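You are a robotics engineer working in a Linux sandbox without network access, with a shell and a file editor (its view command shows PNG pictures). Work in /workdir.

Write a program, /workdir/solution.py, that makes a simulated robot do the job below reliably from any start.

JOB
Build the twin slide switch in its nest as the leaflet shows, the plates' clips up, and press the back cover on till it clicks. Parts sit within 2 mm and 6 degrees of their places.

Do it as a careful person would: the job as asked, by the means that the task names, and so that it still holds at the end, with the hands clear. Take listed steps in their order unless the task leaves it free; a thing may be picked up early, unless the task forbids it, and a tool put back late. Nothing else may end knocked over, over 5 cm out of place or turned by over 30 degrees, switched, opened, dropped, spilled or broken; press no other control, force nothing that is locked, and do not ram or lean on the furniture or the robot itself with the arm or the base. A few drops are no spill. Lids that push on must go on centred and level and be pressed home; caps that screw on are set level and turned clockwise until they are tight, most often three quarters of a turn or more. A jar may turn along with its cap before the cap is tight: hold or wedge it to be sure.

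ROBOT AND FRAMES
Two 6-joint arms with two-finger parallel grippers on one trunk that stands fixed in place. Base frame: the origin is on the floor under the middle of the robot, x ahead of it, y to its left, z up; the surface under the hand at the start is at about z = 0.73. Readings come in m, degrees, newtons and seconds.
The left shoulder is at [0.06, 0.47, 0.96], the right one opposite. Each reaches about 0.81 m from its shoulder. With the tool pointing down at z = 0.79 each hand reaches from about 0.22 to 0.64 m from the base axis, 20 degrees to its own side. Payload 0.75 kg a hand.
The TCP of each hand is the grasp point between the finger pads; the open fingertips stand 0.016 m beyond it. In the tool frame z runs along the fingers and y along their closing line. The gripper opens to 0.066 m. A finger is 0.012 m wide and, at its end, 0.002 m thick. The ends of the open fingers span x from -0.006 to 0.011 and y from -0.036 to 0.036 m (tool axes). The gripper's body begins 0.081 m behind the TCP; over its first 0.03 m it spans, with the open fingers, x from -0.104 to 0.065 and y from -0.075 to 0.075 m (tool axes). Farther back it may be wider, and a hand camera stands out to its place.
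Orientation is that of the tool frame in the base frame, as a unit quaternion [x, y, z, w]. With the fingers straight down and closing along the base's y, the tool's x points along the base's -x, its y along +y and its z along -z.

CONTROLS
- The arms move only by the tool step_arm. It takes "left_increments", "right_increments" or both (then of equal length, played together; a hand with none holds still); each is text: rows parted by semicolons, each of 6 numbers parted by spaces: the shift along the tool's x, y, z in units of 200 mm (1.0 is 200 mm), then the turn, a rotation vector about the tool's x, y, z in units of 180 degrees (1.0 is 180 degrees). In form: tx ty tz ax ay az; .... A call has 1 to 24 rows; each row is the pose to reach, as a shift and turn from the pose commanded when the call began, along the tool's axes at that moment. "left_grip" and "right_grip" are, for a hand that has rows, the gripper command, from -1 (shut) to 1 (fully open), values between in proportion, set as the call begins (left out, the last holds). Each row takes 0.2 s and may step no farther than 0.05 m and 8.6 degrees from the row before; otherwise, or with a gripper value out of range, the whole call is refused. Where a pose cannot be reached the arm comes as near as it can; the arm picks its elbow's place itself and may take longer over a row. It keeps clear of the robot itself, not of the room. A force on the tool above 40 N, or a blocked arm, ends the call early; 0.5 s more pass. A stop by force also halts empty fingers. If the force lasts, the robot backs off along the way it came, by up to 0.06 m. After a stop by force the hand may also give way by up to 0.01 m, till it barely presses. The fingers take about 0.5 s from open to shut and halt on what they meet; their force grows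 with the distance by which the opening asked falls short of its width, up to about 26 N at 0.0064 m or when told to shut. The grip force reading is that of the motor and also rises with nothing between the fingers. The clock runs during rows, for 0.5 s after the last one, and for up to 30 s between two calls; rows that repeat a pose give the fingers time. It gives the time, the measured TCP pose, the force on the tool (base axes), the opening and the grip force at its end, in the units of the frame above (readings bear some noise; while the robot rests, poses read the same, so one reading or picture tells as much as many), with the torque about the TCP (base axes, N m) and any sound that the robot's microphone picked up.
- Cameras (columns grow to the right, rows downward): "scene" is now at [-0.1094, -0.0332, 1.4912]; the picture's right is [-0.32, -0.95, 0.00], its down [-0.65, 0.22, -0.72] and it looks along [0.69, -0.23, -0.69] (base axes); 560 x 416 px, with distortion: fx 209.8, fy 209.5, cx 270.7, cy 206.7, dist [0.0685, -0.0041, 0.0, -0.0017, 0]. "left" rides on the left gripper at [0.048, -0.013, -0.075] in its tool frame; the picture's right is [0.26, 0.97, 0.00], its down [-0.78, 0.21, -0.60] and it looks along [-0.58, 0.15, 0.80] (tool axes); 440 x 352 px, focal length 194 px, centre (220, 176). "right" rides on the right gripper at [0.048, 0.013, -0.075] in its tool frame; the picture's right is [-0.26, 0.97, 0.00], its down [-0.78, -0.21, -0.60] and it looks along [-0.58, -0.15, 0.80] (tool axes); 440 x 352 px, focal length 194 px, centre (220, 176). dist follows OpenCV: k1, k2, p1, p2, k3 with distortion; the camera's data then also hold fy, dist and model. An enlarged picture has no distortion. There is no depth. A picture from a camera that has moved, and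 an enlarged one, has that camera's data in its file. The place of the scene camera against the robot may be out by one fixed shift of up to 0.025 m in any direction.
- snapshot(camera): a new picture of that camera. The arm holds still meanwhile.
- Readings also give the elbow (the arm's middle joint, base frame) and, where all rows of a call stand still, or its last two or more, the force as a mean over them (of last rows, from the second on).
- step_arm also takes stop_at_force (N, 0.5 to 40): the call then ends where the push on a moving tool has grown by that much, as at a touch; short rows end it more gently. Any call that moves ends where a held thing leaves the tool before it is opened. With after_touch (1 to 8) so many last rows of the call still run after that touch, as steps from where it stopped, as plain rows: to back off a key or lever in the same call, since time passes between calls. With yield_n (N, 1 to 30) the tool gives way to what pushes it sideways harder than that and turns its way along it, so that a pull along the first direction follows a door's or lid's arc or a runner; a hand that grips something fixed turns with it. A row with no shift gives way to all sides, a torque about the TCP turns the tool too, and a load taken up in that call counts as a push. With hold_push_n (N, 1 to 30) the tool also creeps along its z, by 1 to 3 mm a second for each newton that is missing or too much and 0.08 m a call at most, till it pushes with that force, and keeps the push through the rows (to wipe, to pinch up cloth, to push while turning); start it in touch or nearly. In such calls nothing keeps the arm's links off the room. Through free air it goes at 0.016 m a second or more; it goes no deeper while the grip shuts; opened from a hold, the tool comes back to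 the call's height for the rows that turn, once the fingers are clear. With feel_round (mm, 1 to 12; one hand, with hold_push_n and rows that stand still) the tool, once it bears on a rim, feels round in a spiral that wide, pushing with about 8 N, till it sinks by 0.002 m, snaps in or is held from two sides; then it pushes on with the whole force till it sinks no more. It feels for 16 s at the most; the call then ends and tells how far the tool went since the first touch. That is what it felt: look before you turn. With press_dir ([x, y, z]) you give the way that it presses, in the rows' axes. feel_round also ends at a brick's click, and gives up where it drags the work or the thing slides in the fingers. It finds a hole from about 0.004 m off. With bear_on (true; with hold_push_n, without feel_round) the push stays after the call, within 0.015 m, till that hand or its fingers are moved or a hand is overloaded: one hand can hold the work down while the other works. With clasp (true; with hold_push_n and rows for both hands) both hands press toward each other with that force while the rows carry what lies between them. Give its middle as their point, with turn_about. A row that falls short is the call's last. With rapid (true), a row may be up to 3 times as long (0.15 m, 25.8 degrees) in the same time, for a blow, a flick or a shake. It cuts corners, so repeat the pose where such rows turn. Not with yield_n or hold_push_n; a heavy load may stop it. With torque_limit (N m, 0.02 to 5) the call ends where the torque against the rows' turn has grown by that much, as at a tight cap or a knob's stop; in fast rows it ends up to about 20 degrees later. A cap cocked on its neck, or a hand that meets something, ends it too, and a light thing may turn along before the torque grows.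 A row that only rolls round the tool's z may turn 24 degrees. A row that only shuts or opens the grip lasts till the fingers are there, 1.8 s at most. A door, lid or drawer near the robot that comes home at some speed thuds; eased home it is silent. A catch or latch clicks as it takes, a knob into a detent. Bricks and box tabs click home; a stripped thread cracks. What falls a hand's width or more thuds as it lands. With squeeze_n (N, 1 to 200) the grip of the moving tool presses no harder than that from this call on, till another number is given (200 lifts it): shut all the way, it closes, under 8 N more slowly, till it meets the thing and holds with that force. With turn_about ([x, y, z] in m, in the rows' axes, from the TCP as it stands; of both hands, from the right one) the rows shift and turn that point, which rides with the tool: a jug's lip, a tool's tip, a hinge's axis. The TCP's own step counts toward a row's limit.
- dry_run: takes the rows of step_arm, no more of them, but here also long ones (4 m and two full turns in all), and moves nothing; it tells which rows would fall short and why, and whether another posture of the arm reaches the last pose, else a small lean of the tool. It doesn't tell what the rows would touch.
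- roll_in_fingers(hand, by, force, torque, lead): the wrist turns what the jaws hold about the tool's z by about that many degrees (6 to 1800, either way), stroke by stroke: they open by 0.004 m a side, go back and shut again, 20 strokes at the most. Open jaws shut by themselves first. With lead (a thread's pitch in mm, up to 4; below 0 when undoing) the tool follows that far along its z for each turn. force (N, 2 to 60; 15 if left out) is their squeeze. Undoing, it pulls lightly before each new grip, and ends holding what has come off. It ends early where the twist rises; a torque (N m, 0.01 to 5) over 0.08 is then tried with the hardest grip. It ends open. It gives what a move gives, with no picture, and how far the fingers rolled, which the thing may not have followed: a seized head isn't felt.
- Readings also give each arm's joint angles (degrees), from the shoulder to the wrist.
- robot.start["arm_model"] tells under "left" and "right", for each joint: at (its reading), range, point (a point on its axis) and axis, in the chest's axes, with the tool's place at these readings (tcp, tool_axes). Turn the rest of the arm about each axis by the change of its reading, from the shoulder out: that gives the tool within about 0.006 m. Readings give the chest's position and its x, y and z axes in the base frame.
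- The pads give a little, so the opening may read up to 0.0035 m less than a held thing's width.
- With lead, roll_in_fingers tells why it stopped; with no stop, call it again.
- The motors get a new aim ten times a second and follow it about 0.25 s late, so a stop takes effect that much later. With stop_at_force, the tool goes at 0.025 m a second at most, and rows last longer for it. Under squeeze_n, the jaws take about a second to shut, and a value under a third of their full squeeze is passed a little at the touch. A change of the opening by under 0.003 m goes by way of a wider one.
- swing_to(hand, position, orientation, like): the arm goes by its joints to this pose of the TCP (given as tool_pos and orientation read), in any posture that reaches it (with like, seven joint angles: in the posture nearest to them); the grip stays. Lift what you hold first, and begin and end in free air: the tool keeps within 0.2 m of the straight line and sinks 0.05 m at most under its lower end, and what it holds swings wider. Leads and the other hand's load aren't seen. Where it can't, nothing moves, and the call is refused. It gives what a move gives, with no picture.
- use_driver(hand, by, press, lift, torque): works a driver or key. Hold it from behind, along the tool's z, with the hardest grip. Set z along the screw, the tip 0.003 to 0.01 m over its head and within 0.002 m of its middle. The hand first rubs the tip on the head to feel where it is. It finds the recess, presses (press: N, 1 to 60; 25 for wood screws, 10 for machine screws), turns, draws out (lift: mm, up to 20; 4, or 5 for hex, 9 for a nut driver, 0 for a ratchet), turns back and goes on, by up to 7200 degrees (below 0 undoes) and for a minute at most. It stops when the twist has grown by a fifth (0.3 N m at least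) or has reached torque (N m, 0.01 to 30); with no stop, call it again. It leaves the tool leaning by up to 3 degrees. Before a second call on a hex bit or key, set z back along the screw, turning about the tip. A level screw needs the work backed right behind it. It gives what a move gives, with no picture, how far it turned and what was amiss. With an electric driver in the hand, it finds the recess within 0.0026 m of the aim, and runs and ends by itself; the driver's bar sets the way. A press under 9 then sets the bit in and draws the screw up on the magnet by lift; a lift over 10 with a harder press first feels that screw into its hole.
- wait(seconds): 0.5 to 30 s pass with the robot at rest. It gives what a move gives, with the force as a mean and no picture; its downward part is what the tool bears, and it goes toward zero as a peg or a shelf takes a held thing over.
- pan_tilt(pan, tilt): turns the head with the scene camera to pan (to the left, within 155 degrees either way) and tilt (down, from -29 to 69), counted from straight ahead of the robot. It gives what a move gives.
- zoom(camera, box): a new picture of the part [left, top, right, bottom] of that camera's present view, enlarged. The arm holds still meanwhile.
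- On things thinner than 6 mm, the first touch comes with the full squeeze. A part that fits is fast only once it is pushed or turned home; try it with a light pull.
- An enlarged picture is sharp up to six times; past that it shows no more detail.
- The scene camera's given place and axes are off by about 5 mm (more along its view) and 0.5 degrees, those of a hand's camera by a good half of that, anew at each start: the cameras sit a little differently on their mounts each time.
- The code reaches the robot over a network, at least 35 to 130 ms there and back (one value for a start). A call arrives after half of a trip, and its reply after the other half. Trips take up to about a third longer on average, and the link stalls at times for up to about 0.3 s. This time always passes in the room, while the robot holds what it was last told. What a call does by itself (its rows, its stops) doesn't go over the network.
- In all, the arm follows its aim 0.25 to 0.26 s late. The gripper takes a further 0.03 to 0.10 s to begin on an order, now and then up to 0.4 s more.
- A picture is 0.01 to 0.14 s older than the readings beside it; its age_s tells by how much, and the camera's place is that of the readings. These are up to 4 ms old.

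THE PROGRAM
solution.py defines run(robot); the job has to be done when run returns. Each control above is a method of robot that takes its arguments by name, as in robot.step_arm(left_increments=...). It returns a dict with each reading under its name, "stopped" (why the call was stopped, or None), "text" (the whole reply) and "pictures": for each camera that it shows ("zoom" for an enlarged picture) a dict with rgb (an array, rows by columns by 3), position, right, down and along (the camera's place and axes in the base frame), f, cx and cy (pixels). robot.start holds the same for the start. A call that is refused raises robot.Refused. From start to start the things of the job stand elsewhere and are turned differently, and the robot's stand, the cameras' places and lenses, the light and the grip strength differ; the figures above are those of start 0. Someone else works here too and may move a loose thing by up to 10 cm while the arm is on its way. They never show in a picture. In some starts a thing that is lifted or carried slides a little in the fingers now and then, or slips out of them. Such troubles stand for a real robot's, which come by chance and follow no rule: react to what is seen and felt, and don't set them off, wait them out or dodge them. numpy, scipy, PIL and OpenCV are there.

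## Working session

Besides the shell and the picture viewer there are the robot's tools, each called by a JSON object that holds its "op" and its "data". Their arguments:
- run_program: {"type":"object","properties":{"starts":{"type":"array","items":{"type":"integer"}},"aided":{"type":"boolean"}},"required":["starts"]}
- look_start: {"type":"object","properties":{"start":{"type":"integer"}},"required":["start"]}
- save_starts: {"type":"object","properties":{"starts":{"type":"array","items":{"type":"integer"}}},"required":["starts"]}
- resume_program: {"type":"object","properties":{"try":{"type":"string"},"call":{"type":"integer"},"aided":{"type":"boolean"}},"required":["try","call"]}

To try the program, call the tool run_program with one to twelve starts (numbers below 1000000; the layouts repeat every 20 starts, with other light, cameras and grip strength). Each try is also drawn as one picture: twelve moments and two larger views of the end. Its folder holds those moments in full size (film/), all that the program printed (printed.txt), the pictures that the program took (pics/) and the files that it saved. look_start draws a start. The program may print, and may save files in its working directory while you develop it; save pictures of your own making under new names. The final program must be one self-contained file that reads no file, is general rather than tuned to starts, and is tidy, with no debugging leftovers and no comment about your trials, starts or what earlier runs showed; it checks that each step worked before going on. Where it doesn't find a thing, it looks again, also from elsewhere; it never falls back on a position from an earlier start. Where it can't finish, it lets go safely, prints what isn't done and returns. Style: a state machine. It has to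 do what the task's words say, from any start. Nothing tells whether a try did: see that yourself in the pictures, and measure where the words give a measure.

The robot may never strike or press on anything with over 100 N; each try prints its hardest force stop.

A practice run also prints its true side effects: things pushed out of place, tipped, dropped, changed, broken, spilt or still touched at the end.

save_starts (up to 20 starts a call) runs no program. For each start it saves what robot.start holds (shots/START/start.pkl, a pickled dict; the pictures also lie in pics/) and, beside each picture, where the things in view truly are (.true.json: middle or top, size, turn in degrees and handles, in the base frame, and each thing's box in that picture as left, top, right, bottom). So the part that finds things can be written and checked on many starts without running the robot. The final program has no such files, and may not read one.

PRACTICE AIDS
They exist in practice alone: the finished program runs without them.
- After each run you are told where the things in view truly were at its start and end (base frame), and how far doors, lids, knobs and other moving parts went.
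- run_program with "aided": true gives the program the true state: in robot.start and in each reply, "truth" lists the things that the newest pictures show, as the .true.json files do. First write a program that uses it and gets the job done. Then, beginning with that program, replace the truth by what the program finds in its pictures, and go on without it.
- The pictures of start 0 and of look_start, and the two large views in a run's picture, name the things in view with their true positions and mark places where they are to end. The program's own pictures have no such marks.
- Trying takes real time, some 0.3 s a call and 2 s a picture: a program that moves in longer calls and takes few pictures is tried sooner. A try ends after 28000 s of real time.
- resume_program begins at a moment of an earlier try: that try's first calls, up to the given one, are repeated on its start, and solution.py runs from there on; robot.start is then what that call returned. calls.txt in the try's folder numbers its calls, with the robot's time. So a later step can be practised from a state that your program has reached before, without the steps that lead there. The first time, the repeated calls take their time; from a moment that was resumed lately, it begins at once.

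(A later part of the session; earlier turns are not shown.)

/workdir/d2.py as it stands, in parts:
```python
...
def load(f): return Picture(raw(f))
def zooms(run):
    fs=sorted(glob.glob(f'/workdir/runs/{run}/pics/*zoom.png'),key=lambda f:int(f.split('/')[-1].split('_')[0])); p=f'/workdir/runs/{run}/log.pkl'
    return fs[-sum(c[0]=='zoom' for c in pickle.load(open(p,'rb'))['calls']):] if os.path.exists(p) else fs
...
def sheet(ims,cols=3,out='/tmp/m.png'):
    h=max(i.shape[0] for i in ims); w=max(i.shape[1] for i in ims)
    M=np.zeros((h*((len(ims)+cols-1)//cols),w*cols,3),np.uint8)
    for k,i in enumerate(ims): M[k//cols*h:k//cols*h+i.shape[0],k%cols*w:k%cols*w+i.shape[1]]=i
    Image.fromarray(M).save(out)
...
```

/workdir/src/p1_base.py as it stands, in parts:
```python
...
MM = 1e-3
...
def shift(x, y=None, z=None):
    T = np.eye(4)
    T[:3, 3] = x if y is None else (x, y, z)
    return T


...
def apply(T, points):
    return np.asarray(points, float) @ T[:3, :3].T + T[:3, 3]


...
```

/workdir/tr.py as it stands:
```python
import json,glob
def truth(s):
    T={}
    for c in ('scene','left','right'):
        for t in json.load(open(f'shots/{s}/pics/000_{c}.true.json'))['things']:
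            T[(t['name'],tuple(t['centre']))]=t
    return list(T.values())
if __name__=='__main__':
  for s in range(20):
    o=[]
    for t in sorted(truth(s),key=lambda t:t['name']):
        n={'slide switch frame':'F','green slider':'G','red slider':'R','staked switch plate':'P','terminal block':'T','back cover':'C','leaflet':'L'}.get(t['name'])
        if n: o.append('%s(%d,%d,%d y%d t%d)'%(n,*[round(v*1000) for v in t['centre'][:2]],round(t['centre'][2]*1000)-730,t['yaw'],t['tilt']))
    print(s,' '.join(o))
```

```bash
cd /workdir && cat src/devhook.py src/devjob.py; cat brief.py; cat notes.py; cat tt.py; cat big.py; cat d2.py; ls
```

```text
# ================================================================ DEV HOOK (not in the final program)
import pickle as _pk, time as _time, traceback as _tb
np.set_printoptions(precision=2, suppress=True, linewidth=200)
_LOG = {'calls': [], 'fits': [], 'notes': []}
def dbg(*a):
    _LOG['notes'].append((len(_LOG['calls']) - 1, ' '.join(str(x) for x in a)))
class _Logged:
    def __init__(s, robot):
        s._r = robot; s.start = robot.start; s.Refused = robot.Refused
        _LOG['views'] = RESUME[2] if globals().get('RESUME') else {c: dict({k: np.array(p[k]).tolist() for k in ('f', 'cx', 'cy', 'position', 'right', 'down', 'along')}, rgb=np.shape(p['rgb'])) for c, p in robot.start['pictures'].items()}
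        _LOG['calls'].append(('start', {}, {k: v for k, v in robot.start.items() if k != 'pictures'}))
    def __getattr__(s, name):
        if name.startswith('__'): raise AttributeError(name)
        def f(**kw):
            try: r = getattr(s._r, name)(**kw)
            except s.Refused as e:
                dbg('REFUSED', name, e); print('REFUSED', name, e); raise
            _LOG['calls'].append((name, kw, {k: v for k, v in r.items() if k != 'pictures'}))
            for p in r.get('pictures', {}).values(): p['tag'] = len(_LOG['calls']) - 1
            return r
        return f
_pinit = Picture.__init__
def _pi(self, data):
    _pinit(self, data); self.tag = data.get('tag', 0)
Picture.__init__ = _pi
def _sname(sh):
    if isinstance(sh, Fingers): return ('Fingers', 2 * abs(sh.corners[0][0][1]))
    return next((k for k, v in globals().items() if v is sh and k.isupper()), '?')
_fit, _search, _depth = fit, search, [0]
def _rec(kind, picture, shape, pose, r, others):
    _LOG['fits'].append(dict(kind=kind, tag=picture.tag, cam=picture.pose.copy(), shape=_sname(shape), start=pose, pose=r.pose, q=r.quality, seen=r.seen,
                             others=[(_sname(s), T) for s, T in others]))
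def fit(picture, shape, colour, pose, spread, others=(), *a, **k):
    r = _fit(picture, shape, colour, pose, spread, others, *a, **k)
    if not _depth[0]: _rec('fit', picture, shape, pose, r, others)
    return r
def search(picture, shape, colour, poses, radius, spread, others=(), *a, **k):
    _depth[0] += 1
    try: r = _search(picture, shape, colour, poses, radius, spread, others, *a, **k)
    finally: _depth[0] -= 1
    _rec('search', picture, shape, poses[0], r, others)
    return r
_measure = measure
def measure(picture, shape, colour, pose, spread, others=(), *a, **k):
    _depth[0] += 1
    try: r = _measure(picture, shape, colour, pose, spread, others, *a, **k)
    finally: _depth[0] -= 1
    _rec('measure', picture, shape, pose, r, others)
    return r
_run = run
def run(robot):
    try: _run(_Logged(robot))
    except Exception: print(_tb.format_exc()[-900:])
    finally:
        if not globals().get('REPLAY'): _pk.dump(_LOG, open('log.pkl', 'wb'))

import io as _io, zlib as _zl, base64 as _b64
_LOG['states'] = []
class _P(_pk.Pickler):
    def persistent_id(s, o):
        if isinstance(o, _Logged): return 'robot'
        if isinstance(o, Picture): return 'None'
        if isinstance(o, (Kind, Shape, Step)): 
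            if isinstance(o, Step): return 'STEPS[%d]' % STEPS.index(o)
            return next(k for k, v in globals().items() if v is o and k.isupper())
        if type(o).__module__ == __name__ and not isinstance(o, type):
            return None
        if isinstance(o, type) and o.__name__ in globals() and globals()[o.__name__] is o: return o.__name__
def _freeze(job):
    f = _io.BytesIO(); _P(f).dump(job); return _zl.compress(f.getvalue(), 4)
def _thaw(blob, robot):
    u = _pk.Unpickler(_io.BytesIO(_zl.decompress(blob))); u.persistent_load = lambda k: eval(k, globals(), {'robot': robot}); return u.load()
def enter(job, state):
    t = [c[2]['time_s'] for c in _LOG['calls'] if 'time_s' in c[2]][-1]
    dbg(state.__name__.upper(), 't=%.0f' % t)
    if not globals().get('REPLAY'):
        _LOG['states'].append((len(_LOG['calls']) - 1, state.__name__, _freeze(job)))
    stop = globals().get('STOP')
    if stop and stop(job, state): raise SystemError('STOP')
def show_pose(T, kind):
    return '%s yaw %.0f tilt %.0f' % (np.round(apply(T, kind.shape.centre) / MM, 1), np.arctan2(T[1, 0], T[0, 0]) / DEG, np.arccos(min(1, T[2, 2])) / DEG)
def show_pick(p):
    return 'cost %.1f %s lean %.0f (on part %.0f) width %.0f open %.0f q %s' % (p.cost, p.arm.side, np.arccos(-p.pose[2, 2]) / DEG, np.arccos(-p.grasp[2, 2]) / DEG, p.width / MM, p.opening / MM, np.round(p.arm.joints(p.pose)[0] / DEG))
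if globals().get('RESUME'):
    def _run(robot):
        robot.start = dict(robot.start, pictures={c: dict(v, rgb=np.zeros(v['rgb'])) for c, v in RESUME[2].items()})
        job = _thaw(_b64.b64decode(RESUME[1]), robot)
        job.run(getattr(job, RESUME[0]))
import pickle,sys,re
L=pickle.load(open(f'/workdir/runs/{sys.argv[1]}/log.pkl','rb'))
a=int(sys.argv[2]) if len(sys.argv)>2 else 0; b=int(sys.argv[3]) if len(sys.argv)>3 else 10**9
o=''
def nums(t): return [float(v) for v in t.split('[')[1].split(']')[0].split()]
for n,t in L['notes']:
    if not a<=n<=b: continue
    t=re.sub(r' +',' ',t).replace('[ ','[').replace(' ]',']')
    if re.match(r'[A-Z_]+ t=',t):
        s=t.split()[0].lower()
        if s in('choose','survey'): o+='\n%d:%s'%(n,s[:2])
        elif s in('align','insert'): o+=' %d%s'%(n,s[0]) if s=='align' else ''
        elif s in('lift','carry','inspect','prepare','orient'): pass
        else: o+=' %d%s'%(n,s[:3])
    elif t.startswith(' part'): o+='(%s %s)'%(t.split(' pick')[0][6:].replace('switch ','').replace(' slider','').replace(' block','').replace('back ',''),' '.join(t.split('cost ')[1].split()[:4]).replace(' lean','').replace('left','L').replace('right','R'))
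    elif t.startswith(' FELT bench'): o+=' b'+t.split()[-1]
    elif t.startswith(' FELT'): o+=' %s%.1f'%({'round':'~','again':'='}.get(t.split()[1],'F'),nums(t)[2])
    elif t.startswith(' SEATED'): o+=' %d{q%s %s}'%(n,t.split(' q ')[1].split()[0],' '.join('%.1f'%v for v in nums(t)))
    elif t.startswith(' PRESS'): o+=' P%s:%.1f'%(t.split()[1],nums(t)[2])
    elif t.startswith(('TROUBLE',' HEARD')): o+=' %d!%s!'%(n,t.strip().replace('TROUBLE ','')[:38])
    elif t.startswith(' located'): o+='(q'+t.split()[2]+')'
    elif t.startswith(' in hand') and max(map(abs,nums(t)))>2.5: o+=' %d<%s>'%(n,' '.join('%.0f'%v for v in nums(t)))
print(sys.argv[1],o)
import pickle,sys
L=pickle.load(open(f'/workdir/runs/{sys.argv[1]}/log.pkl','rb'))
a=int(sys.argv[2]) if len(sys.argv)>2 else 0; b=int(sys.argv[3]) if len(sys.argv)>3 else 10**9
for n,t in L['notes']:
    if a<=n<=b: print(n,t)
import pickle,numpy as np,sys
L=pickle.load(open(f'/workdir/runs/{sys.argv[1]}/log.pkl','rb')); a,b=int(sys.argv[2]),int(sys.argv[3]); name=sys.argv[4]; s=sys.argv[5] if len(sys.argv)>5 else 'left'
for n,c in enumerate(L['calls'][a:b+1],a):
    r=c[2]; t=[x for x in r.get('truth',[]) if name in x['name']]
    print(n,c[0],r.get(s+'_tool_pos',''),r.get(s+'_contact_force',''),r.get(s+'_finger_gap',''),r.get('time_s',''),[(x['centre'],x['yaw'],x['tilt']) for x in t])
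# python3 big.py RUN tag [tag..] : large overlay of the last fit of each shape
from d2 import *
run=sys.argv[1]; L=pickle.load(open(f'runs/{run}/log.pkl','rb'))
def sh(n): return Fingers(n[1]) if isinstance(n,tuple) else globals()[n]
Zs=dict(zip([n for n,c in enumerate(L['calls']) if c[0]=='zoom'],zooms(run)))
ims=[]; W=int(os.environ.get('W',800)); G=float(os.environ.get('G',1.3))
for tag in map(int,sys.argv[2:]):
    pic=load(Zs[tag]); fits={str(r['shape']):r for r in L['fits'] if r['tag']==tag} if not os.environ.get('RAW') else {}
    im=(255*(pic.rgb/255.)**(1/G)).astype(np.uint8); s=W/im.shape[1]; im=cv2.resize(im,None,fx=s,fy=s,interpolation=cv2.INTER_CUBIC); txt=str(tag)
    for k,r in enumerate(fits.values()):
        pic.pose=r['cam']; others=[(sh(n),T) for n,T in r['others']]
        P,E,w,_=edges_in_view(pic,sh(r['shape']),r['pose'],others)
        for p in pic.pixels(apply(r['pose'],P)):
            cv2.circle(im,tuple((((p+.5)*s-.5)*16).astype(int)),12,[(255,0,255),(255,0,0),(0,255,255),(255,255,0)][k%4],-1,cv2.LINE_AA,4)
        txt+=' %s%.2f'%(str(r['shape'])[:2],r['q'])
    cv2.putText(im,txt,(3,14),0,.45,(0,0,0),3); cv2.putText(im,txt,(3,14),0,.45,(255,255,255),1); ims.append(im)
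if os.path.exists('/tmp/m.png'): os.remove('/tmp/m.png')
sheet(ims,min(len(ims),int(os.environ.get('C',1700//W))))
import os
def dbg(*a): pass
for _f in ('p1_base','p2_shapes','p3_vision','p4_arm','p5_plan','p6_job'):
    if os.path.exists(f'/workdir/src/{_f}.py'): exec(compile(open(f'/workdir/src/{_f}.py').read(),_f,'exec'))
import json,glob,pickle,time,sys
from PIL import Image
np.set_printoptions(precision=2, suppress=True, linewidth=200)
def raw(f):
    p=json.load(open(f[:-4]+'.json')); p['rgb']=np.array(Image.open(f).convert('RGB')); return p
def load(f): return Picture(raw(f))
def zooms(run):
    fs=sorted(glob.glob(f'/workdir/runs/{run}/pics/*zoom.png'),key=lambda f:int(f.split('/')[-1].split('_')[0])); p=f'/workdir/runs/{run}/log.pkl'
    return fs[-sum(c[0]=='zoom' for c in pickle.load(open(p,'rb'))['calls']):] if os.path.exists(p) else fs
class Stub:
    def __init__(s,run):
        s.L=pickle.load(open(f'/workdir/runs/{run}/log.pkl','rb')); s.start=dict(s.L['calls'][0][2],pictures={c:raw(f'/workdir/runs/{run}/pics/000_{c}.png') for c in('left','right','scene')})
def draw(pic,items,scale=1.0,gain=1.3,text='',others=()):
    im=cv2.resize((255*(pic.rgb/255.)**(1/gain)).astype(np.uint8),None,fx=scale,fy=scale,interpolation=cv2.INTER_CUBIC)
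    for k,(sh,T) in enumerate(items):
        P,E,w,_=edges_in_view(pic,sh,T,[o for j,o in enumerate(items) if j!=k]+list(others))
        for p,ww in zip(pic.pixels(apply(T,P)),w):
            cv2.circle(im,tuple((((p+.5)*scale-.5)*16).astype(int)),10,[(255,0,255),(255,255,0),(0,80,255)][k%3] if ww==1 else (0,255,255),-1,cv2.LINE_AA,4)
    cv2.putText(im,text,(3,14),0,.45,(0,0,0),3); cv2.putText(im,text,(3,14),0,.45,(255,255,255),1)
    return im
def sheet(ims,cols=3,out='/tmp/m.png'):
    h=max(i.shape[0] for i in ims); w=max(i.shape[1] for i in ims)
    M=np.zeros((h*((len(ims)+cols-1)//cols),w*cols,3),np.uint8)
    for k,i in enumerate(ims): M[k//cols*h:k//cols*h+i.shape[0],k%cols*w:k%cols*w+i.shape[1]]=i
    Image.fromarray(M).save(out)
def tint(pic):
    cols={'green':(0,255,0),'red':(255,0,0),'brown':(200,130,0),'dark':(0,0,255),'pale':(255,255,255),'mat':(0,70,40)}
    return np.clip(sum(pic.colour(k)[...,None]*np.array(c) for k,c in cols.items()),0,255).astype(np.uint8)
exec(open('/workdir/tr.py').read().split('if __name')[0])
__pycache__
an1.py
an10.py
an11.py
an12.py
an13.py
an14.py
an15.py
an16.py
an17.py
an18.py
an19.py
an2.py
an20.py
an21.py
an22.py
an23.py
an24.py
an3.py
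an4.py
an5.py
an6.py
an7.py
an8.py
an9.py
big.py
body.py
brief.py
build.sh
cmp.py
d2.py
dev.py
dims.py
ev.py
fake.py
fit1.py
fit2.py
k2.py
kin.py
lib0.py
mont.py
notes.py
pics
runs
shots
show.py
slides.py
solution.py
src
src_v1
start0
t1.py
t_nudge.py
t_route.py
t_survey.py
t_sv.py
tr.py
tt.py
vis.py
```

```bash
cd /workdir && ls runs | tail -12; for s in 9 13 15 6 1; do python3 brief.py 026_start$s; done
```

```text
025_start10
025_start14
025_start3
025_start8
026_start0
026_start1
026_start13
026_start14
026_start15
026_start3
026_start6
026_start9
026_start9 
6:su
35:ch(frame 0.2 L 10) 35app(q0.79) 41gri 53a F0.2 71{q0.61 0.2 0.4 -0.0 0.0 -0.0 0.0}
71:ch(red 1.3 L 15) 71app(q0.94) 75gri 86a F-3.6 105{q0.83 0.5 0.3 0.0 0.0 0.0 0.1}
105:ch(green 10.1 L 30) 105app(q0.57) 108gri 119set b-0.9
130:ch(green 0.1 L 5) 130app(q0.88) 133gri 144a F-4.1 163{q0.73 0.3 0.2 0.1 -0.0 0.0 0.2}
163:ch(plate 6.1 R 10) 163app(q0.90) 169gri 181set b1.1
191:ch(plate 0.8 L 10) 191app(q0.79) 197gri 209a F3.4 ~-0.2 =-0.4 232{q0.80 -0.4 0.6 0.0 0.0 0.0 -0.3}
232:ch(plate 5.9 R 20) 232app(q0.89) 238gri 250set b0.8
260:ch(plate 0.2 L 5) 260app(q0.81) 266gri 277a F9.8 ~3.0 =0.2 299{q0.79 0.0 0.3 0.0 0.0 -0.0 -0.2}
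299:ch(terminal 0.5 L 15) 299app(q0.88) 302gri 315a F0.2 333{q0.65 -0.8 -0.7 0.0 -0.0 -0.0 -0.2}
333:ch(terminal 4.4 R 35) 333app(q0.84) 339gri 352a F0.3 370{q0.63 1.1 -0.4 0.0 0.0 0.0 -0.1}
370:ch(cover 4.0 L 20) 370app(q0.76) 376gri 387a F14.5 ~8.9 =-0.2 410{q0.86 2.0 0.6 0.2 -0.1 0.8 0.5} 410pre 420!HEARD snap! P4:-0.2 P8:-0.3 P12:-0.5 425che 425fin
026_start13 
6:su
35:ch(frame 0.2 L 5) 35app(q0.01)
41:su
50:ch(frame 0.2 L 5) 50app(q0.79) 54gri 66a F2.9 ~-0.3 =-0.3 87{q0.62 0.4 0.6 0.0 -0.0 -0.0 0.1}
87:ch(red 7.0 L 30) 87app(q0.91) 90gri 102set b1.5
112:ch(red 0.4 L 10) 112app(q0.87) 116gri 129a F-4.0 148{q0.76 -0.3 0.4 0.0 -0.0 0.0 0.7}
148:ch(green 13.1 L 45) 148app(q0.56) 152gri 162<-2 0 4 0 4 0> 164set b0.7
174:ch(green 0.1 L 5) 174app(q0.88) 179gri 191a F-3.8 210{q0.77 -0.7 -0.8 0.1 0.0 -0.0 0.3}
210:ch(plate 6.4 R 20) 210app(q0.89) 216gri 227set b-0.3
237:ch(plate 0.7 L 10) 237app(q0.94) 243gri 254a F-0.6 274{q0.80 0.2 -0.1 -0.0 0.0 -0.0 -0.0}
274:ch(plate 7.3 R 4) 274app(q0.87) 280gri 291set 293<-2 -0 1 1 13 1> b0.4
301:ch(plate 0.3 L 5) 301app(q0.94) 307gri 320a F-0.8 340{q0.84 0.3 0.5 0.0 0.0 -0.0 -0.1}
340:ch(terminal 0.4 L 10) 340app(q0.85) 343gri 354a F-0.5 372{q0.58 -0.2 -0.7 0.0 -0.0 -0.0 0.1}
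372:ch(terminal 0.1 L 5) 372app(q0.88) 375gri 386a F-1.0 404{q0.63 0.1 -0.2 0.0 0.0 -0.0 0.1}
404:ch(cover 5.9 R 10) 404app(q0.91) 410gri 421set b-1.7
432:ch(cover 1.3 L 5) 432app(q0.69) 438gri 449a 465!HEARD snap! F-1.3 470{q0.58 -0.5 0.7 -0.2 0.1 0.0 0.7} 470pre P4:-0.1 P8:-0.2 P12:-0.6 485che 485fin
026_start15 
6:su
35:ch(frame 7.7 L 26) 35app(q0.78) 41gri 52a F0.3 70{q0.63 -0.2 0.3 0.1 0.1 0.0 -0.3}
70:ch(red 2.2 L 25) 70app(q0.86) 73gri 85a F-4.2 104{q0.84 0.3 0.0 -0.0 0.0 0.0 0.1}
104:ch(green 0.9 L 20) 104app(q0.81) 107gri 118a F-4.8 137{q0.86 -0.9 -0.4 -0.0 0.0 -0.0 0.1}
137:ch(plate 7.5 R 30) 137app(q0.85) 143gri 156set b1.3
166:ch(plate 2.8 L 25) 166app(q0.85) 172gri 183a F0.2 203{q0.90 1.4 0.7 -0.0 0.0 0.0 0.3}
203:ch(plate 7.5 R 4) 203app(q0.92) 209gri 220set b-0.1
230:ch(plate 1.4 L 15) 230app(q0.88) 236gri 249a F-0.1 269{q0.82 1.6 0.3 -0.0 0.0 0.0 0.4}
269:ch(plate 1.4 L 20) 269app(q0.66) 272gri 283a F0.2 303{q0.89 2.4 0.5 0.2 0.6 0.7 -0.1}
303:ch(plate 2.2 L 19) 303app(q0.67) 306gri 317a F11.3 ~10.5 =10.8 332a F10.6 ~10.5 =10.4 349a F32.7 365a F237.9 381a 389!the hand camera cannot make out the ne! 389rec 392set b1.2
402:ch(plate 104.0 L 0) 402app(q0.86) 406gri 417set b-1.1
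428:ch(plate 104.0 L 0) 428app(q0.88) 431gri 442set b-1.0
453:ch(plate 104.0 L 0) 453app(q0.88) 456gri 467set b-0.9
478:ch(plate 104.0 L 0) 478app(q0.76) 482gri 493set b0.2 503giv
026_start6 
6:su
36:ch(green 4.2 L 5) 36app(q0.87) 42gri 53set b-0.5
63:ch(frame 4.4 R 0) 63app(q0.78) 69gri 80set b1.2
90:ch(frame 0.3 L 10) 90app(q0.81) 96gri 109a F3.3 ~0.1 =0.3 130{q0.64 -0.5 -0.5 0.1 -0.0 0.0 0.1}
130:ch(red 0.1 L 5) 130app(q0.87) 134gri 145a F-4.9 164{q0.75 1.1 0.5 0.1 -0.0 0.0 0.1}
164:ch(green 0.5 L 15) 164app(q0.87) 167gri 178a F-4.5 197{q0.79 -0.6 -0.1 0.1 -0.0 -0.0 -0.8}
197:ch(plate 6.6 R 25) 197app(q0.93) 203gri 214set b5.1
223:ch(plate 0.3 L 5) 223app(q0.88) 229gri 241a F-0.7 261{q0.86 -0.4 -0.1 -0.0 -0.0 0.0 -0.2}
261:ch(plate 6.4 R 5) 261app(q0.88) 267gri 279set b8.0
287:ch(plate 0.9 L 15) 287app(q0.81) 293gri 304a F0.7 324{q0.87 -2.0 -0.5 -0.0 -0.0 0.0 0.3}
324:ch(plate 1.0 L 15) 324app(q0.81) 327gri 338a F1.0 ~0.7 =0.8 362{q0.81 -0.5 -0.7 0.0 -0.0 0.0 0.1}
362:ch(terminal 0.1 L 5) 362app(q0.84) 365gri 377a F0.1 395{q0.51 0.4 -0.2 0.0 0.0 0.0 -0.0}
395:ch(terminal 4.6 R 0) 395app(q0.85) 401gri 413set b2.7
422:ch(terminal 0.6 L 15) 422app(q0.84) 428gri 439a F5.5 ~5.2 =4.5 455a F6.9 467a 469!the hand camera cannot make out the ne! 469rec 471a 479<0 0 -3 0 2 -2> 480!it found no way there; nothing moved! 480rec 482set b-0.2
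492:ch(terminal 104.0 R 0) 492app(q0.90) 498gri 509set b0.7
519:ch(terminal 104.0 R 0) 519app(q0.82) 522gri 533set b0.1
543:ch(terminal 104.0 R nan) 543app(q0.83) 546gri 557set b0.1
567:ch(terminal 104.0 R 0) 567app(q0.83) 570gri 581set b0.0
591:ch(terminal 104.0 R 0) 591app(q0.85) 594gri 605set b0.2
615:ch(terminal 104.0 R 0) 615app(q0.83) 618gri 629set b-0.1
639:ch(terminal 104.0 R 0) 639giv
026_start1 
6:su
36:ch(frame 0.0 L 0) 36app(q0.79) 42gri 53a F0.3 71{q0.69 -0.3 -0.5 -0.1 0.0 0.0 0.1}
71:ch(red 26.4 L 20) 71app(q0.87) 75gri 85<-1 0 -2 1 6 -5> 85!there is no place for the red slider a! 85rec 86!there is no place for the red slider a! 86rec 87!there is no place for the red slider a! 87rec 88!there is no place for the red slider a! 88rec 89!there is no place for the red slider a! 89rec 90!there is no place for the red slider a! 90rec 91!there is no place for the red slider a! 91rec 92!there is no place for the red slider a! 92rec 93!there is no place for the red slider a! 93rec 94!there is no place for the red slider a! 94rec 95!there is no place for the red slider a! 95rec 96!there is no place for the red slider a! 96rec 97!there is no place for the red slider a! 97rec 98!there is no place for the red slider a! 98rec 99!there is no place for the red slider a! 99rec 100!there is no place for the red slider a! 100rec 101!there is no place for the red slider a! 101rec 102!there is no place for the red slider a! 102rec 103!there is no place for the red slider a! 103rec 104!there is no place for the red slider a! 104rec 105!there is no place for the red slider a! 105rec 106!there is no place for the red slider a! 106rec 107!there is no place for the red slider a! 107rec 108!there is no place for the red slider a! 108rec 109!there is no place for the red slider a! 109rec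 110!there is no place for the red slider a! 110rec 111!there is no place for the red slider a! 111rec 112!there is no place for the red slider a! 112rec 113!there is no place for the red slider a! 113rec 114!there is no place for the red slider a! 114rec 115!there is no place for the red slider a! 115rec 116!there is no place for the red slider a! 116rec 117!there is no place for the red slider a! 117rec 118giv 137!it found no way there; nothing moved!
```

```bash
cd /workdir && python3 notes.py 026_start6 203 223 | cut -c1-170; python3 tt.py 026_start6 213 223 plate right | cut -c1-220; python3 notes.py 026_start6 279 287 | cut -c1-170;
```

```text
203   fixture rack q 0.71 seen 0.79 far 0.77 [1.06 0.04 0.07] spread [1.72 1.45 1.43 0.68 0.52 0.63]
203   learn right [-2.64  1.02 -0.15 -0.04  0.05  0.2 ] chi 3 sd [0.74 0.76 0.98 2.66 0.93 0.45]
203     bias [-0.33  0.06  0.06 -1.86  0.12 -0.43] [ 4.86 10.35 -0.07]
203   located q 0.93 (flat 0.93 slanted 0.78) [529.1 -45.  746.3] yaw 89 tilt 0 spread [1.18 0.72 0.62]
203   pick cost 5.4 right lean 25 (on part 25) width 17 open 29 q [ 35.  60.  54.  27.  54. 113.]
203 GRIP t=349
206     near 0.87 far 0.96 apart 0.20 [ 0.18  0.27  1.25 -0.07 -0.64  0.04]
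206   low look q 0.87 [ 0.01 -0.16  0.54  0.01 -0.03  0.08]
208   lower_to miss [-0.71 -0.44  0.24  0.14 -0.12 -0.02] q [ 35.  59.  54.  27.  54. 113.] travel [ 0.25  2.65 -1.4  -0.78 -0.77  0.6 ]
210   gap 15.299999999999999 of 16.9
210 LIFT t=358
213     near 0.79 far 0.86 apart 0.22 [ 0.67  0.05 -0.84  0.33 -0.09  0.12]
213   in hand q 0.79 moved [ 0.2  -0.28 -0.39  0.13  0.13 -0.15] gap 15.3
213 CARRY t=362
214 SET_DOWN t=367
216     near 0.81 far 0.86 apart 0.06 [ 0.12  0.07 -0.29  0.06  0.13 -0.15]
216   in hand q 0.81 moved [ 0.44 -0.03 -0.05  0.04  0.09 -0.08] gap 15.3
218   lower_to miss [-1.09 -0.57  0.33  0.07 -0.04  0.15] q [ 55.  41.  95.  34.  27. 118.] travel [ 0.25  3.05 -1.4  -0.76 -0.74  0.6 ]
219   sink miss [-0.26  0.13  2.43  0.29 -0.23  0.03]
220   sink miss [ 0.76  1.76  5.54  0.57 -0.34  0.02]
220   FELT bench at 5.1
223 CHOOSE t=376
223   part switch plate pick cost 0.3 left lean 5 (on part 5) width 17 open 29 q [-63.  56.  60.   4.  68.  26.]
223 APPROACH t=376
213 zoom     [([0.481, -0.049, 0.743], -83.0, 44), ([0.516, -0.046, 0.8], -92.0, 0)]
214 step_arm [0.3226, -0.0146, 0.7752] [0.1, 0.4, -2.3] 0.0153 366.6 [([0.481, -0.049, 0.743], -83.0, 44), ([0.318, -0.004, 0.762], -92.0, 0)]
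215 wait [0.3225, -0.0142, 0.7755] [0.0, 2.2, -1.0] 0.0153 367.7 [([0.481, -0.049, 0.743], -83.0, 44), ([0.318, -0.003, 0.762], -92.0, 0)]
216 zoom     [([0.481, -0.049, 0.743], -83.0, 44), ([0.318, -0.003, 0.762], -92.0, 0)]
217 swing_to [0.3211, -0.0145, 0.7738] [8.5, 12.8, -6.5] 0.0153 368.8 [([0.481, -0.049, 0.743], -83.0, 44), ([0.316, -0.004, 0.76], -91.0, 2)]
218 swing_to [0.3211, -0.0151, 0.7517] [-6.4, -10.9, 5.0] 0.0153 369.6 [([0.481, -0.049, 0.743], -83.0, 44), ([0.316, -0.004, 0.738], -91.0, 0)]
219 swing_to [0.3219, -0.0144, 0.7506] [-8.7, -12.2, 11.0] 0.0153 370.4 [([0.481, -0.049, 0.743], -83.0, 44), ([0.317, -0.003, 0.737], -91.0, 1)]
220 swing_to [0.3229, -0.0128, 0.7505] [-7.8, -12.3, 10.7] 0.0153 371.2 [([0.481, -0.049, 0.743], -83.0, 44), ([0.318, -0.002, 0.737], -91.0, 1)]
221 swing_to [0.323, -0.0126, 0.7506] [0.0, 0.3, -2.7] 0.0153 372.0 [([0.481, -0.049, 0.743], -83.0, 44), ([0.318, -0.002, 0.737], -91.0, 1)]
222 step_arm [0.323, -0.0126, 0.7508] [-0.2, -0.1, -3.6] 0.0283 372.9 [([0.481, -0.049, 0.743], -83.0, 44), ([0.318, -0.002, 0.732], -91.0, 0)]
223 step_arm [0.3228, -0.0117, 0.7965] [2.4, 3.6, -1.7] 0.0283 375.5 [([0.481, -0.049, 0.743], -83.0, 44), ([0.318, -0.002, 0.732], -91.0, 0)]
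279 SET_DOWN t=475
281     near 0.97 far 0.99 apart 0.06 [ 0.14 -0.21 -0.27  0.74  0.03  0.31]
281   in hand q 0.97 moved [ 0.04 -0.01 -0.04  0.17 -0.27 -0.18] gap 36.0
283   lower_to miss [-0.66 -0.2   2.    0.02 -0.03  0.06] q [  44.   49.   88.   65.   51. -121.] travel [-0.25  3.56 -2.    0.78  0.68 -0.6 ]
284   sink miss [ 0.04  0.02  5.31  0.58 -0.18  0.15]
284   FELT bench at 8.0
287 CHOOSE t=484
287   part switch plate pick cost 0.9 left lean 15 (on part 15) width 17 open 29 q [-55.  54.  67. -16.  62. -78.]
287 APPROACH t=484
```

```bash
cd /workdir && cat > /tmp/a.py <<'E'
from d2 import *
L=pickle.load(open('runs/026_start6/log.pkl','rb'))
for n in (220,284):
    r=L['calls'][n][2]
    T=shift(r['right_tool_pos']); T[:3,:3]=Rotation.from_quat(r['right_orientation']).as_matrix()
    print(n,'tool axes x',T[:3,0],'y',T[:3,1],'z',T[:3,2], r['right_elbow'])
    print(np.round(apply(T,np.array([(-104,0,-81),(65,0,-81),(0,75,-81),(0,-75,-81),(-104,75,-81),(-104,-75,-81),(65,75,-81),(65,-75,-81),(0,0,-200)])*MM)/MM).astype(int).tolist())
seen={}
for c in L['calls'][:221]:
    for t in c[2].get('truth',[]): seen[t['name']]=t
for k,t in seen.items(): print(k,t.get('centre'),t.get('size'))
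E
OMP_NUM_THREADS=1 PYTHONPATH=. python3 /tmp/a.py; ls runs/026_start6 runs/026_start6/film
```

```text
runs/026_start6:
calls.txt
film
film.png
log.pkl
pics
printed.txt
solution.py

runs/026_start6/film:
00_0s.png
01_46s.png
02_75s.png
03_120s.png
04_178s.png
05_254s.png
06_316s.png
07_444s.png
08_621s.png
09_808s.png
10_897s.png
11_1000s.pngTraceback (most recent call last):
  File "/tmp/a.py", line 1, in <module>
    from d2 import *
  File "/workdir/d2.py", line 4, in <module>
    if os.path.exists(f'/workdir/src/{_f}.py'): exec(compile(open(f'/workdir/src/{_f}.py').read(),_f,'exec'))
                                                ~~~~^^^^^^^^^^^^^^^^^^^^^^^^^^^^^^^^^^^^^^^^^^^^^^^^^^^^^^^^^
  File "p1_base", line 10, in <module>
    def load(f): return Picture(raw(f))
    ^^^^^^^^^^
ModuleNotFoundError: No module named 'cv2'
```

```bash
cd /workdir && echo $PYTHONPATH; cp /tmp/a.py a_.py; OMP_NUM_THREADS=1 python3 a_.py
```

```text
220 tool axes x [0.03 0.9  0.44] y [ 1.   -0.03 -0.01] z [ 0.    0.44 -0.9 ] [0.2006, -0.2709, 1.1415]
[[319, -142, 778], [325, 10, 852], [398, -50, 822], [248, -46, 824], [394, -144, 777], [245, -140, 779], [400, 8, 851], [250, 12, 853], [323, -100, 930]]
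284 tool axes x [ 0.32 -0.59 -0.74] y [-0.88 -0.48 -0.  ] z [-0.35  0.65 -0.67] [0.249, -0.2863, 1.1111]
[[325, -5, 889], [380, -105, 765], [293, -102, 813], [425, -31, 813], [259, -41, 889], [391, 31, 890], [314, -141, 765], [446, -69, 765], [401, -144, 893]]
slide switch frame [0.491, 0.069, 0.756] [0.059, 0.063, 0.021]
green slider [0.509, 0.069, 0.749] [0.042, 0.017, 0.025]
red slider [0.472, 0.071, 0.749] [0.042, 0.017, 0.025]
staked switch plate [0.318, -0.002, 0.737] [0.037, 0.017, 0.005]
terminal block [0.363, 0.069, 0.739] [0.047, 0.017, 0.018]
back cover [0.502, -0.206, 0.742] [0.059, 0.063, 0.025]
nest insert [0.465, -0.345, 0.737] [0.068, 0.044, 0.014]
guide pillar [0.65, -0.29, 0.78] [0.012, 0.012, 0.092]
die spring [0.46, -0.645, 0.752] [0.024, 0.024, 0.044]
punch plate [0.56, -0.685, 0.743] [0.13, 0.04, 0.026]
leaflet [0.781, 0.106, 0.863] [0.42, 0.193, 0.265]
staking punch [0.65, -0.41, 0.758] [0.013, 0.013, 0.048]
```

```bash
cd /workdir && cat > a_.py <<'E'
from d2 import *
L=pickle.load(open('runs/026_start6/log.pkl','rb'))
for t in L['calls'][0][2]['truth']: print(t['name'],t.get('centre'),t.get('size'))
Z_=zooms('026_start6')
a=cv2.resize(np.array(Image.open(Z_[0]).convert('RGB')),None,fx=1.3,fy=1.3)
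b=np.array(Image.open('runs/026_start6/film/07_444s.png').convert('RGB'))
sheet([a,b],2)
E
OMP_NUM_THREADS=1 python3 a_.py
```

```text
slide switch frame [0.379, -0.151, 0.74] [0.059, 0.063, 0.021]
green slider [0.486, 0.077, 0.745] [0.042, 0.017, 0.025]
red slider [0.554, 0.188, 0.742] [0.042, 0.017, 0.025]
staked switch plate [0.481, -0.049, 0.743] [0.037, 0.017, 0.005]
terminal block [0.365, -0.244, 0.739] [0.047, 0.017, 0.018]
staked switch plate [0.518, -0.046, 0.746] [0.037, 0.017, 0.005]
terminal block [0.363, 0.069, 0.739] [0.047, 0.017, 0.018]
back cover [0.502, -0.206, 0.742] [0.059, 0.063, 0.025]
nest insert [0.465, -0.345, 0.737] [0.068, 0.044, 0.014]
guide pillar [0.65, -0.29, 0.78] [0.012, 0.012, 0.092]
```

View /tmp/m.png

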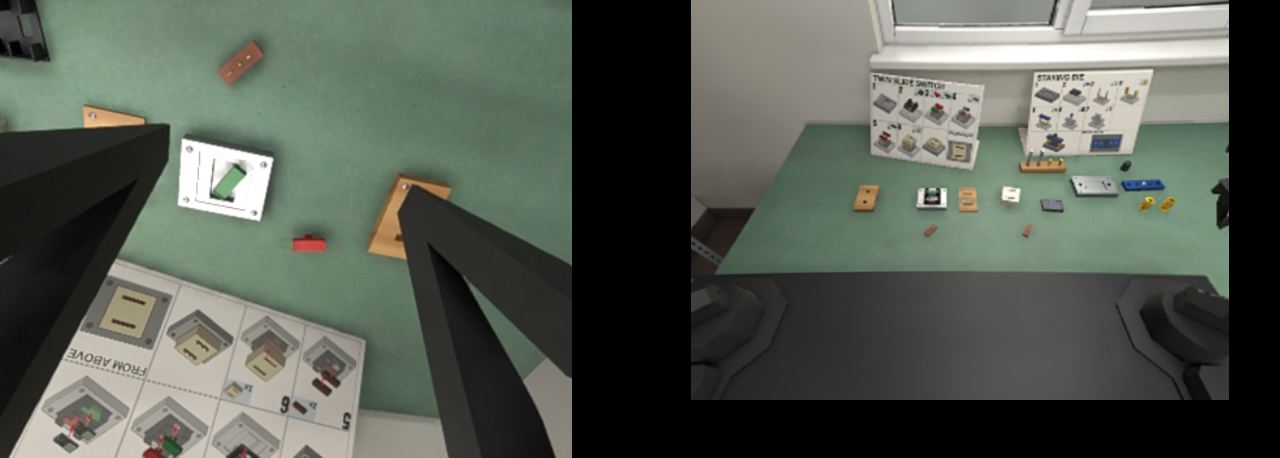

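```bash
cd /workdir && cat > a_.py <<'E'
from d2 import *
L=pickle.load(open('runs/026_start6/log.pkl','rb'))
for n in list(range(217,222))+list(range(282,286))+list(range(56,61)):
    k,kw,r=L['calls'][n]
    if k!='swing_to': continue
    s=kw['hand']
    print(n,np.delete(np.array(kw['like'])-r[s+'_joint angles'],2),np.array(r[s+'_joint angles']),np.array(r[s+'_contact_force']),np.array(r[s+'_torque']),r['time_s'],r['stopped'])
print(L['calls'][220][2]['text'][:600])
E
OMP_NUM_THREADS=1 python3 a_.py
```

```text
217 [-0.09 -2.69  0.3   0.28 -0.39 -0.4 ] [ 54.2  38.2   0.   95.5  34.8  28.4 117.8] [ 8.5 12.8 -6.5] [-0.2   0.24  0.19] 368.8 None
218 [ 0.06 -0.18 -1.   -0.38 -0.13  0.56] [ 54.6  41.2   0.   94.7  34.4  26.9 117.7] [ -6.4 -10.9   5. ] [-0.1   0.3   0.11] 369.6 None
219 [ 0.1   0.08 -1.01 -0.6   0.06  0.75] [ 54.6  41.4   0.   94.5  34.5  26.6 117.6] [ -8.7 -12.2  11. ] [-0.12  0.26  0.15] 370.4 None
220 [ 0.13  0.34 -0.72 -0.31 -0.25  0.44] [ 54.6  41.6   0.   94.   34.1  26.8 118. ] [ -7.8 -12.3  10.7] [-0.1   0.03  0.08] 371.2 None
221 [ 0.   -1.54 -0.24 -0.   -0.09  0.03] [ 54.6  41.6   0.   94.   34.2  26.8 118. ] [ 0.   0.3 -2.7] [ 0.09 -0.17 -0.09] 372.0 None
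282 [ 0.12 -2.68  0.01  0.06 -0.09 -0.01] [  44.2   45.5    0.    89.5   64.5   50.2 -120.8] [11.9  9.7 -7.5] [0.03 0.22 0.25] 477.5 None
283 [-0.13 -0.07 -0.89  0.45  0.39 -0.17] [  43.9   49.     0.    87.7   65.2   50.9 -121.5] [-10.6  -9.7   8.5] [-0.09 -0.32 -0.15] 478.4 None
284 [-0.06  0.37 -0.99  0.16  0.19  0.34] [  43.8   49.1    0.    87.5   65.6   51.2 -122.1] [-11.7 -12.3  11.1] [-0.11 -0.34 -0.2 ] 479.2 None
285 [ 0.01 -1.72 -0.11  0.25  0.15  0.03] [  43.8   49.2    0.    87.4   65.6   51.2 -122.1] [ 0.   1.7 -2.5] [-0.1  -0.24 -0.16] 480.0 None
56 [ 0.13 -3.14  0.66 -0.36 -0.71  0.47] [63.4 46.9  0.  69.7 -7.4 61.3 66.5] [ 10.3 -19.6  -5.5] [0.26 0.19 0.06] 107.2 None
57 [-0.22 -0.26 -1.04  0.27 -0.15 -0.09] [63.2 49.4  0.  69.5 -7.  59.5 66.2] [-9.  16.1  4.7] [0.28 0.08 0.03] 108.1 None
58 [-0.26 -0.13 -1.03  0.29  0.13 -0.18] [63.2 49.7  0.  69.3 -6.9 59.1 66.2] [-7.4 13.9  3.9] [0.31 0.06 0.  ] 108.9 None
59 [-0.1  -0.5  -0.51 -0.   -0.08  0.13] [63.  50.5  0.  68.6 -6.5 59.2 65.8] [-8.9 16.   3.6] [-0.04 -0.12  0.  ] 109.6 None
60 [-0.14 -0.08 -0.59  0.11 -0.19  0.04] [63.  50.5  0.  68.5 -6.5 59.2 65.8] [-8.8 16.6  6.4] [ 0.18  0.05 -0.01] 110.4 None
time_s: 371.2
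left_tool_pos: [0.2072, 0.5551, 0.9985]
left_orientation: [-0.003, 1.0, 0.01, -0.005]
left_contact_force: [0.6, 0.1, -0.4]
left_torque: [-0.02, -0.06, 0.0]
left_finger_gap: 0.0212
left_finger_force: 0.0
left_joint angles: [-28.4, -35.9, 0.0, 133.5, -1.4, 82.4, -28.0]
left_elbow: [-0.0514, 0.4104, 1.2365]
right_tool_pos: [0.3229, -0.0128, 0.7505]
right_orientation: [0.7, 0.678, 0.157, -0.161]
right_contact_force: [-7.8, -12.3, 10.7]
right_torque: [-0.1, 0.03, 0.08]
right_finger_gap: 0.0153
right_finger_force: 32.6
right_joint angles: [54.6, 41.6, 0.0, 94.0, 34.1, 26.8, 118.0]
righ
```

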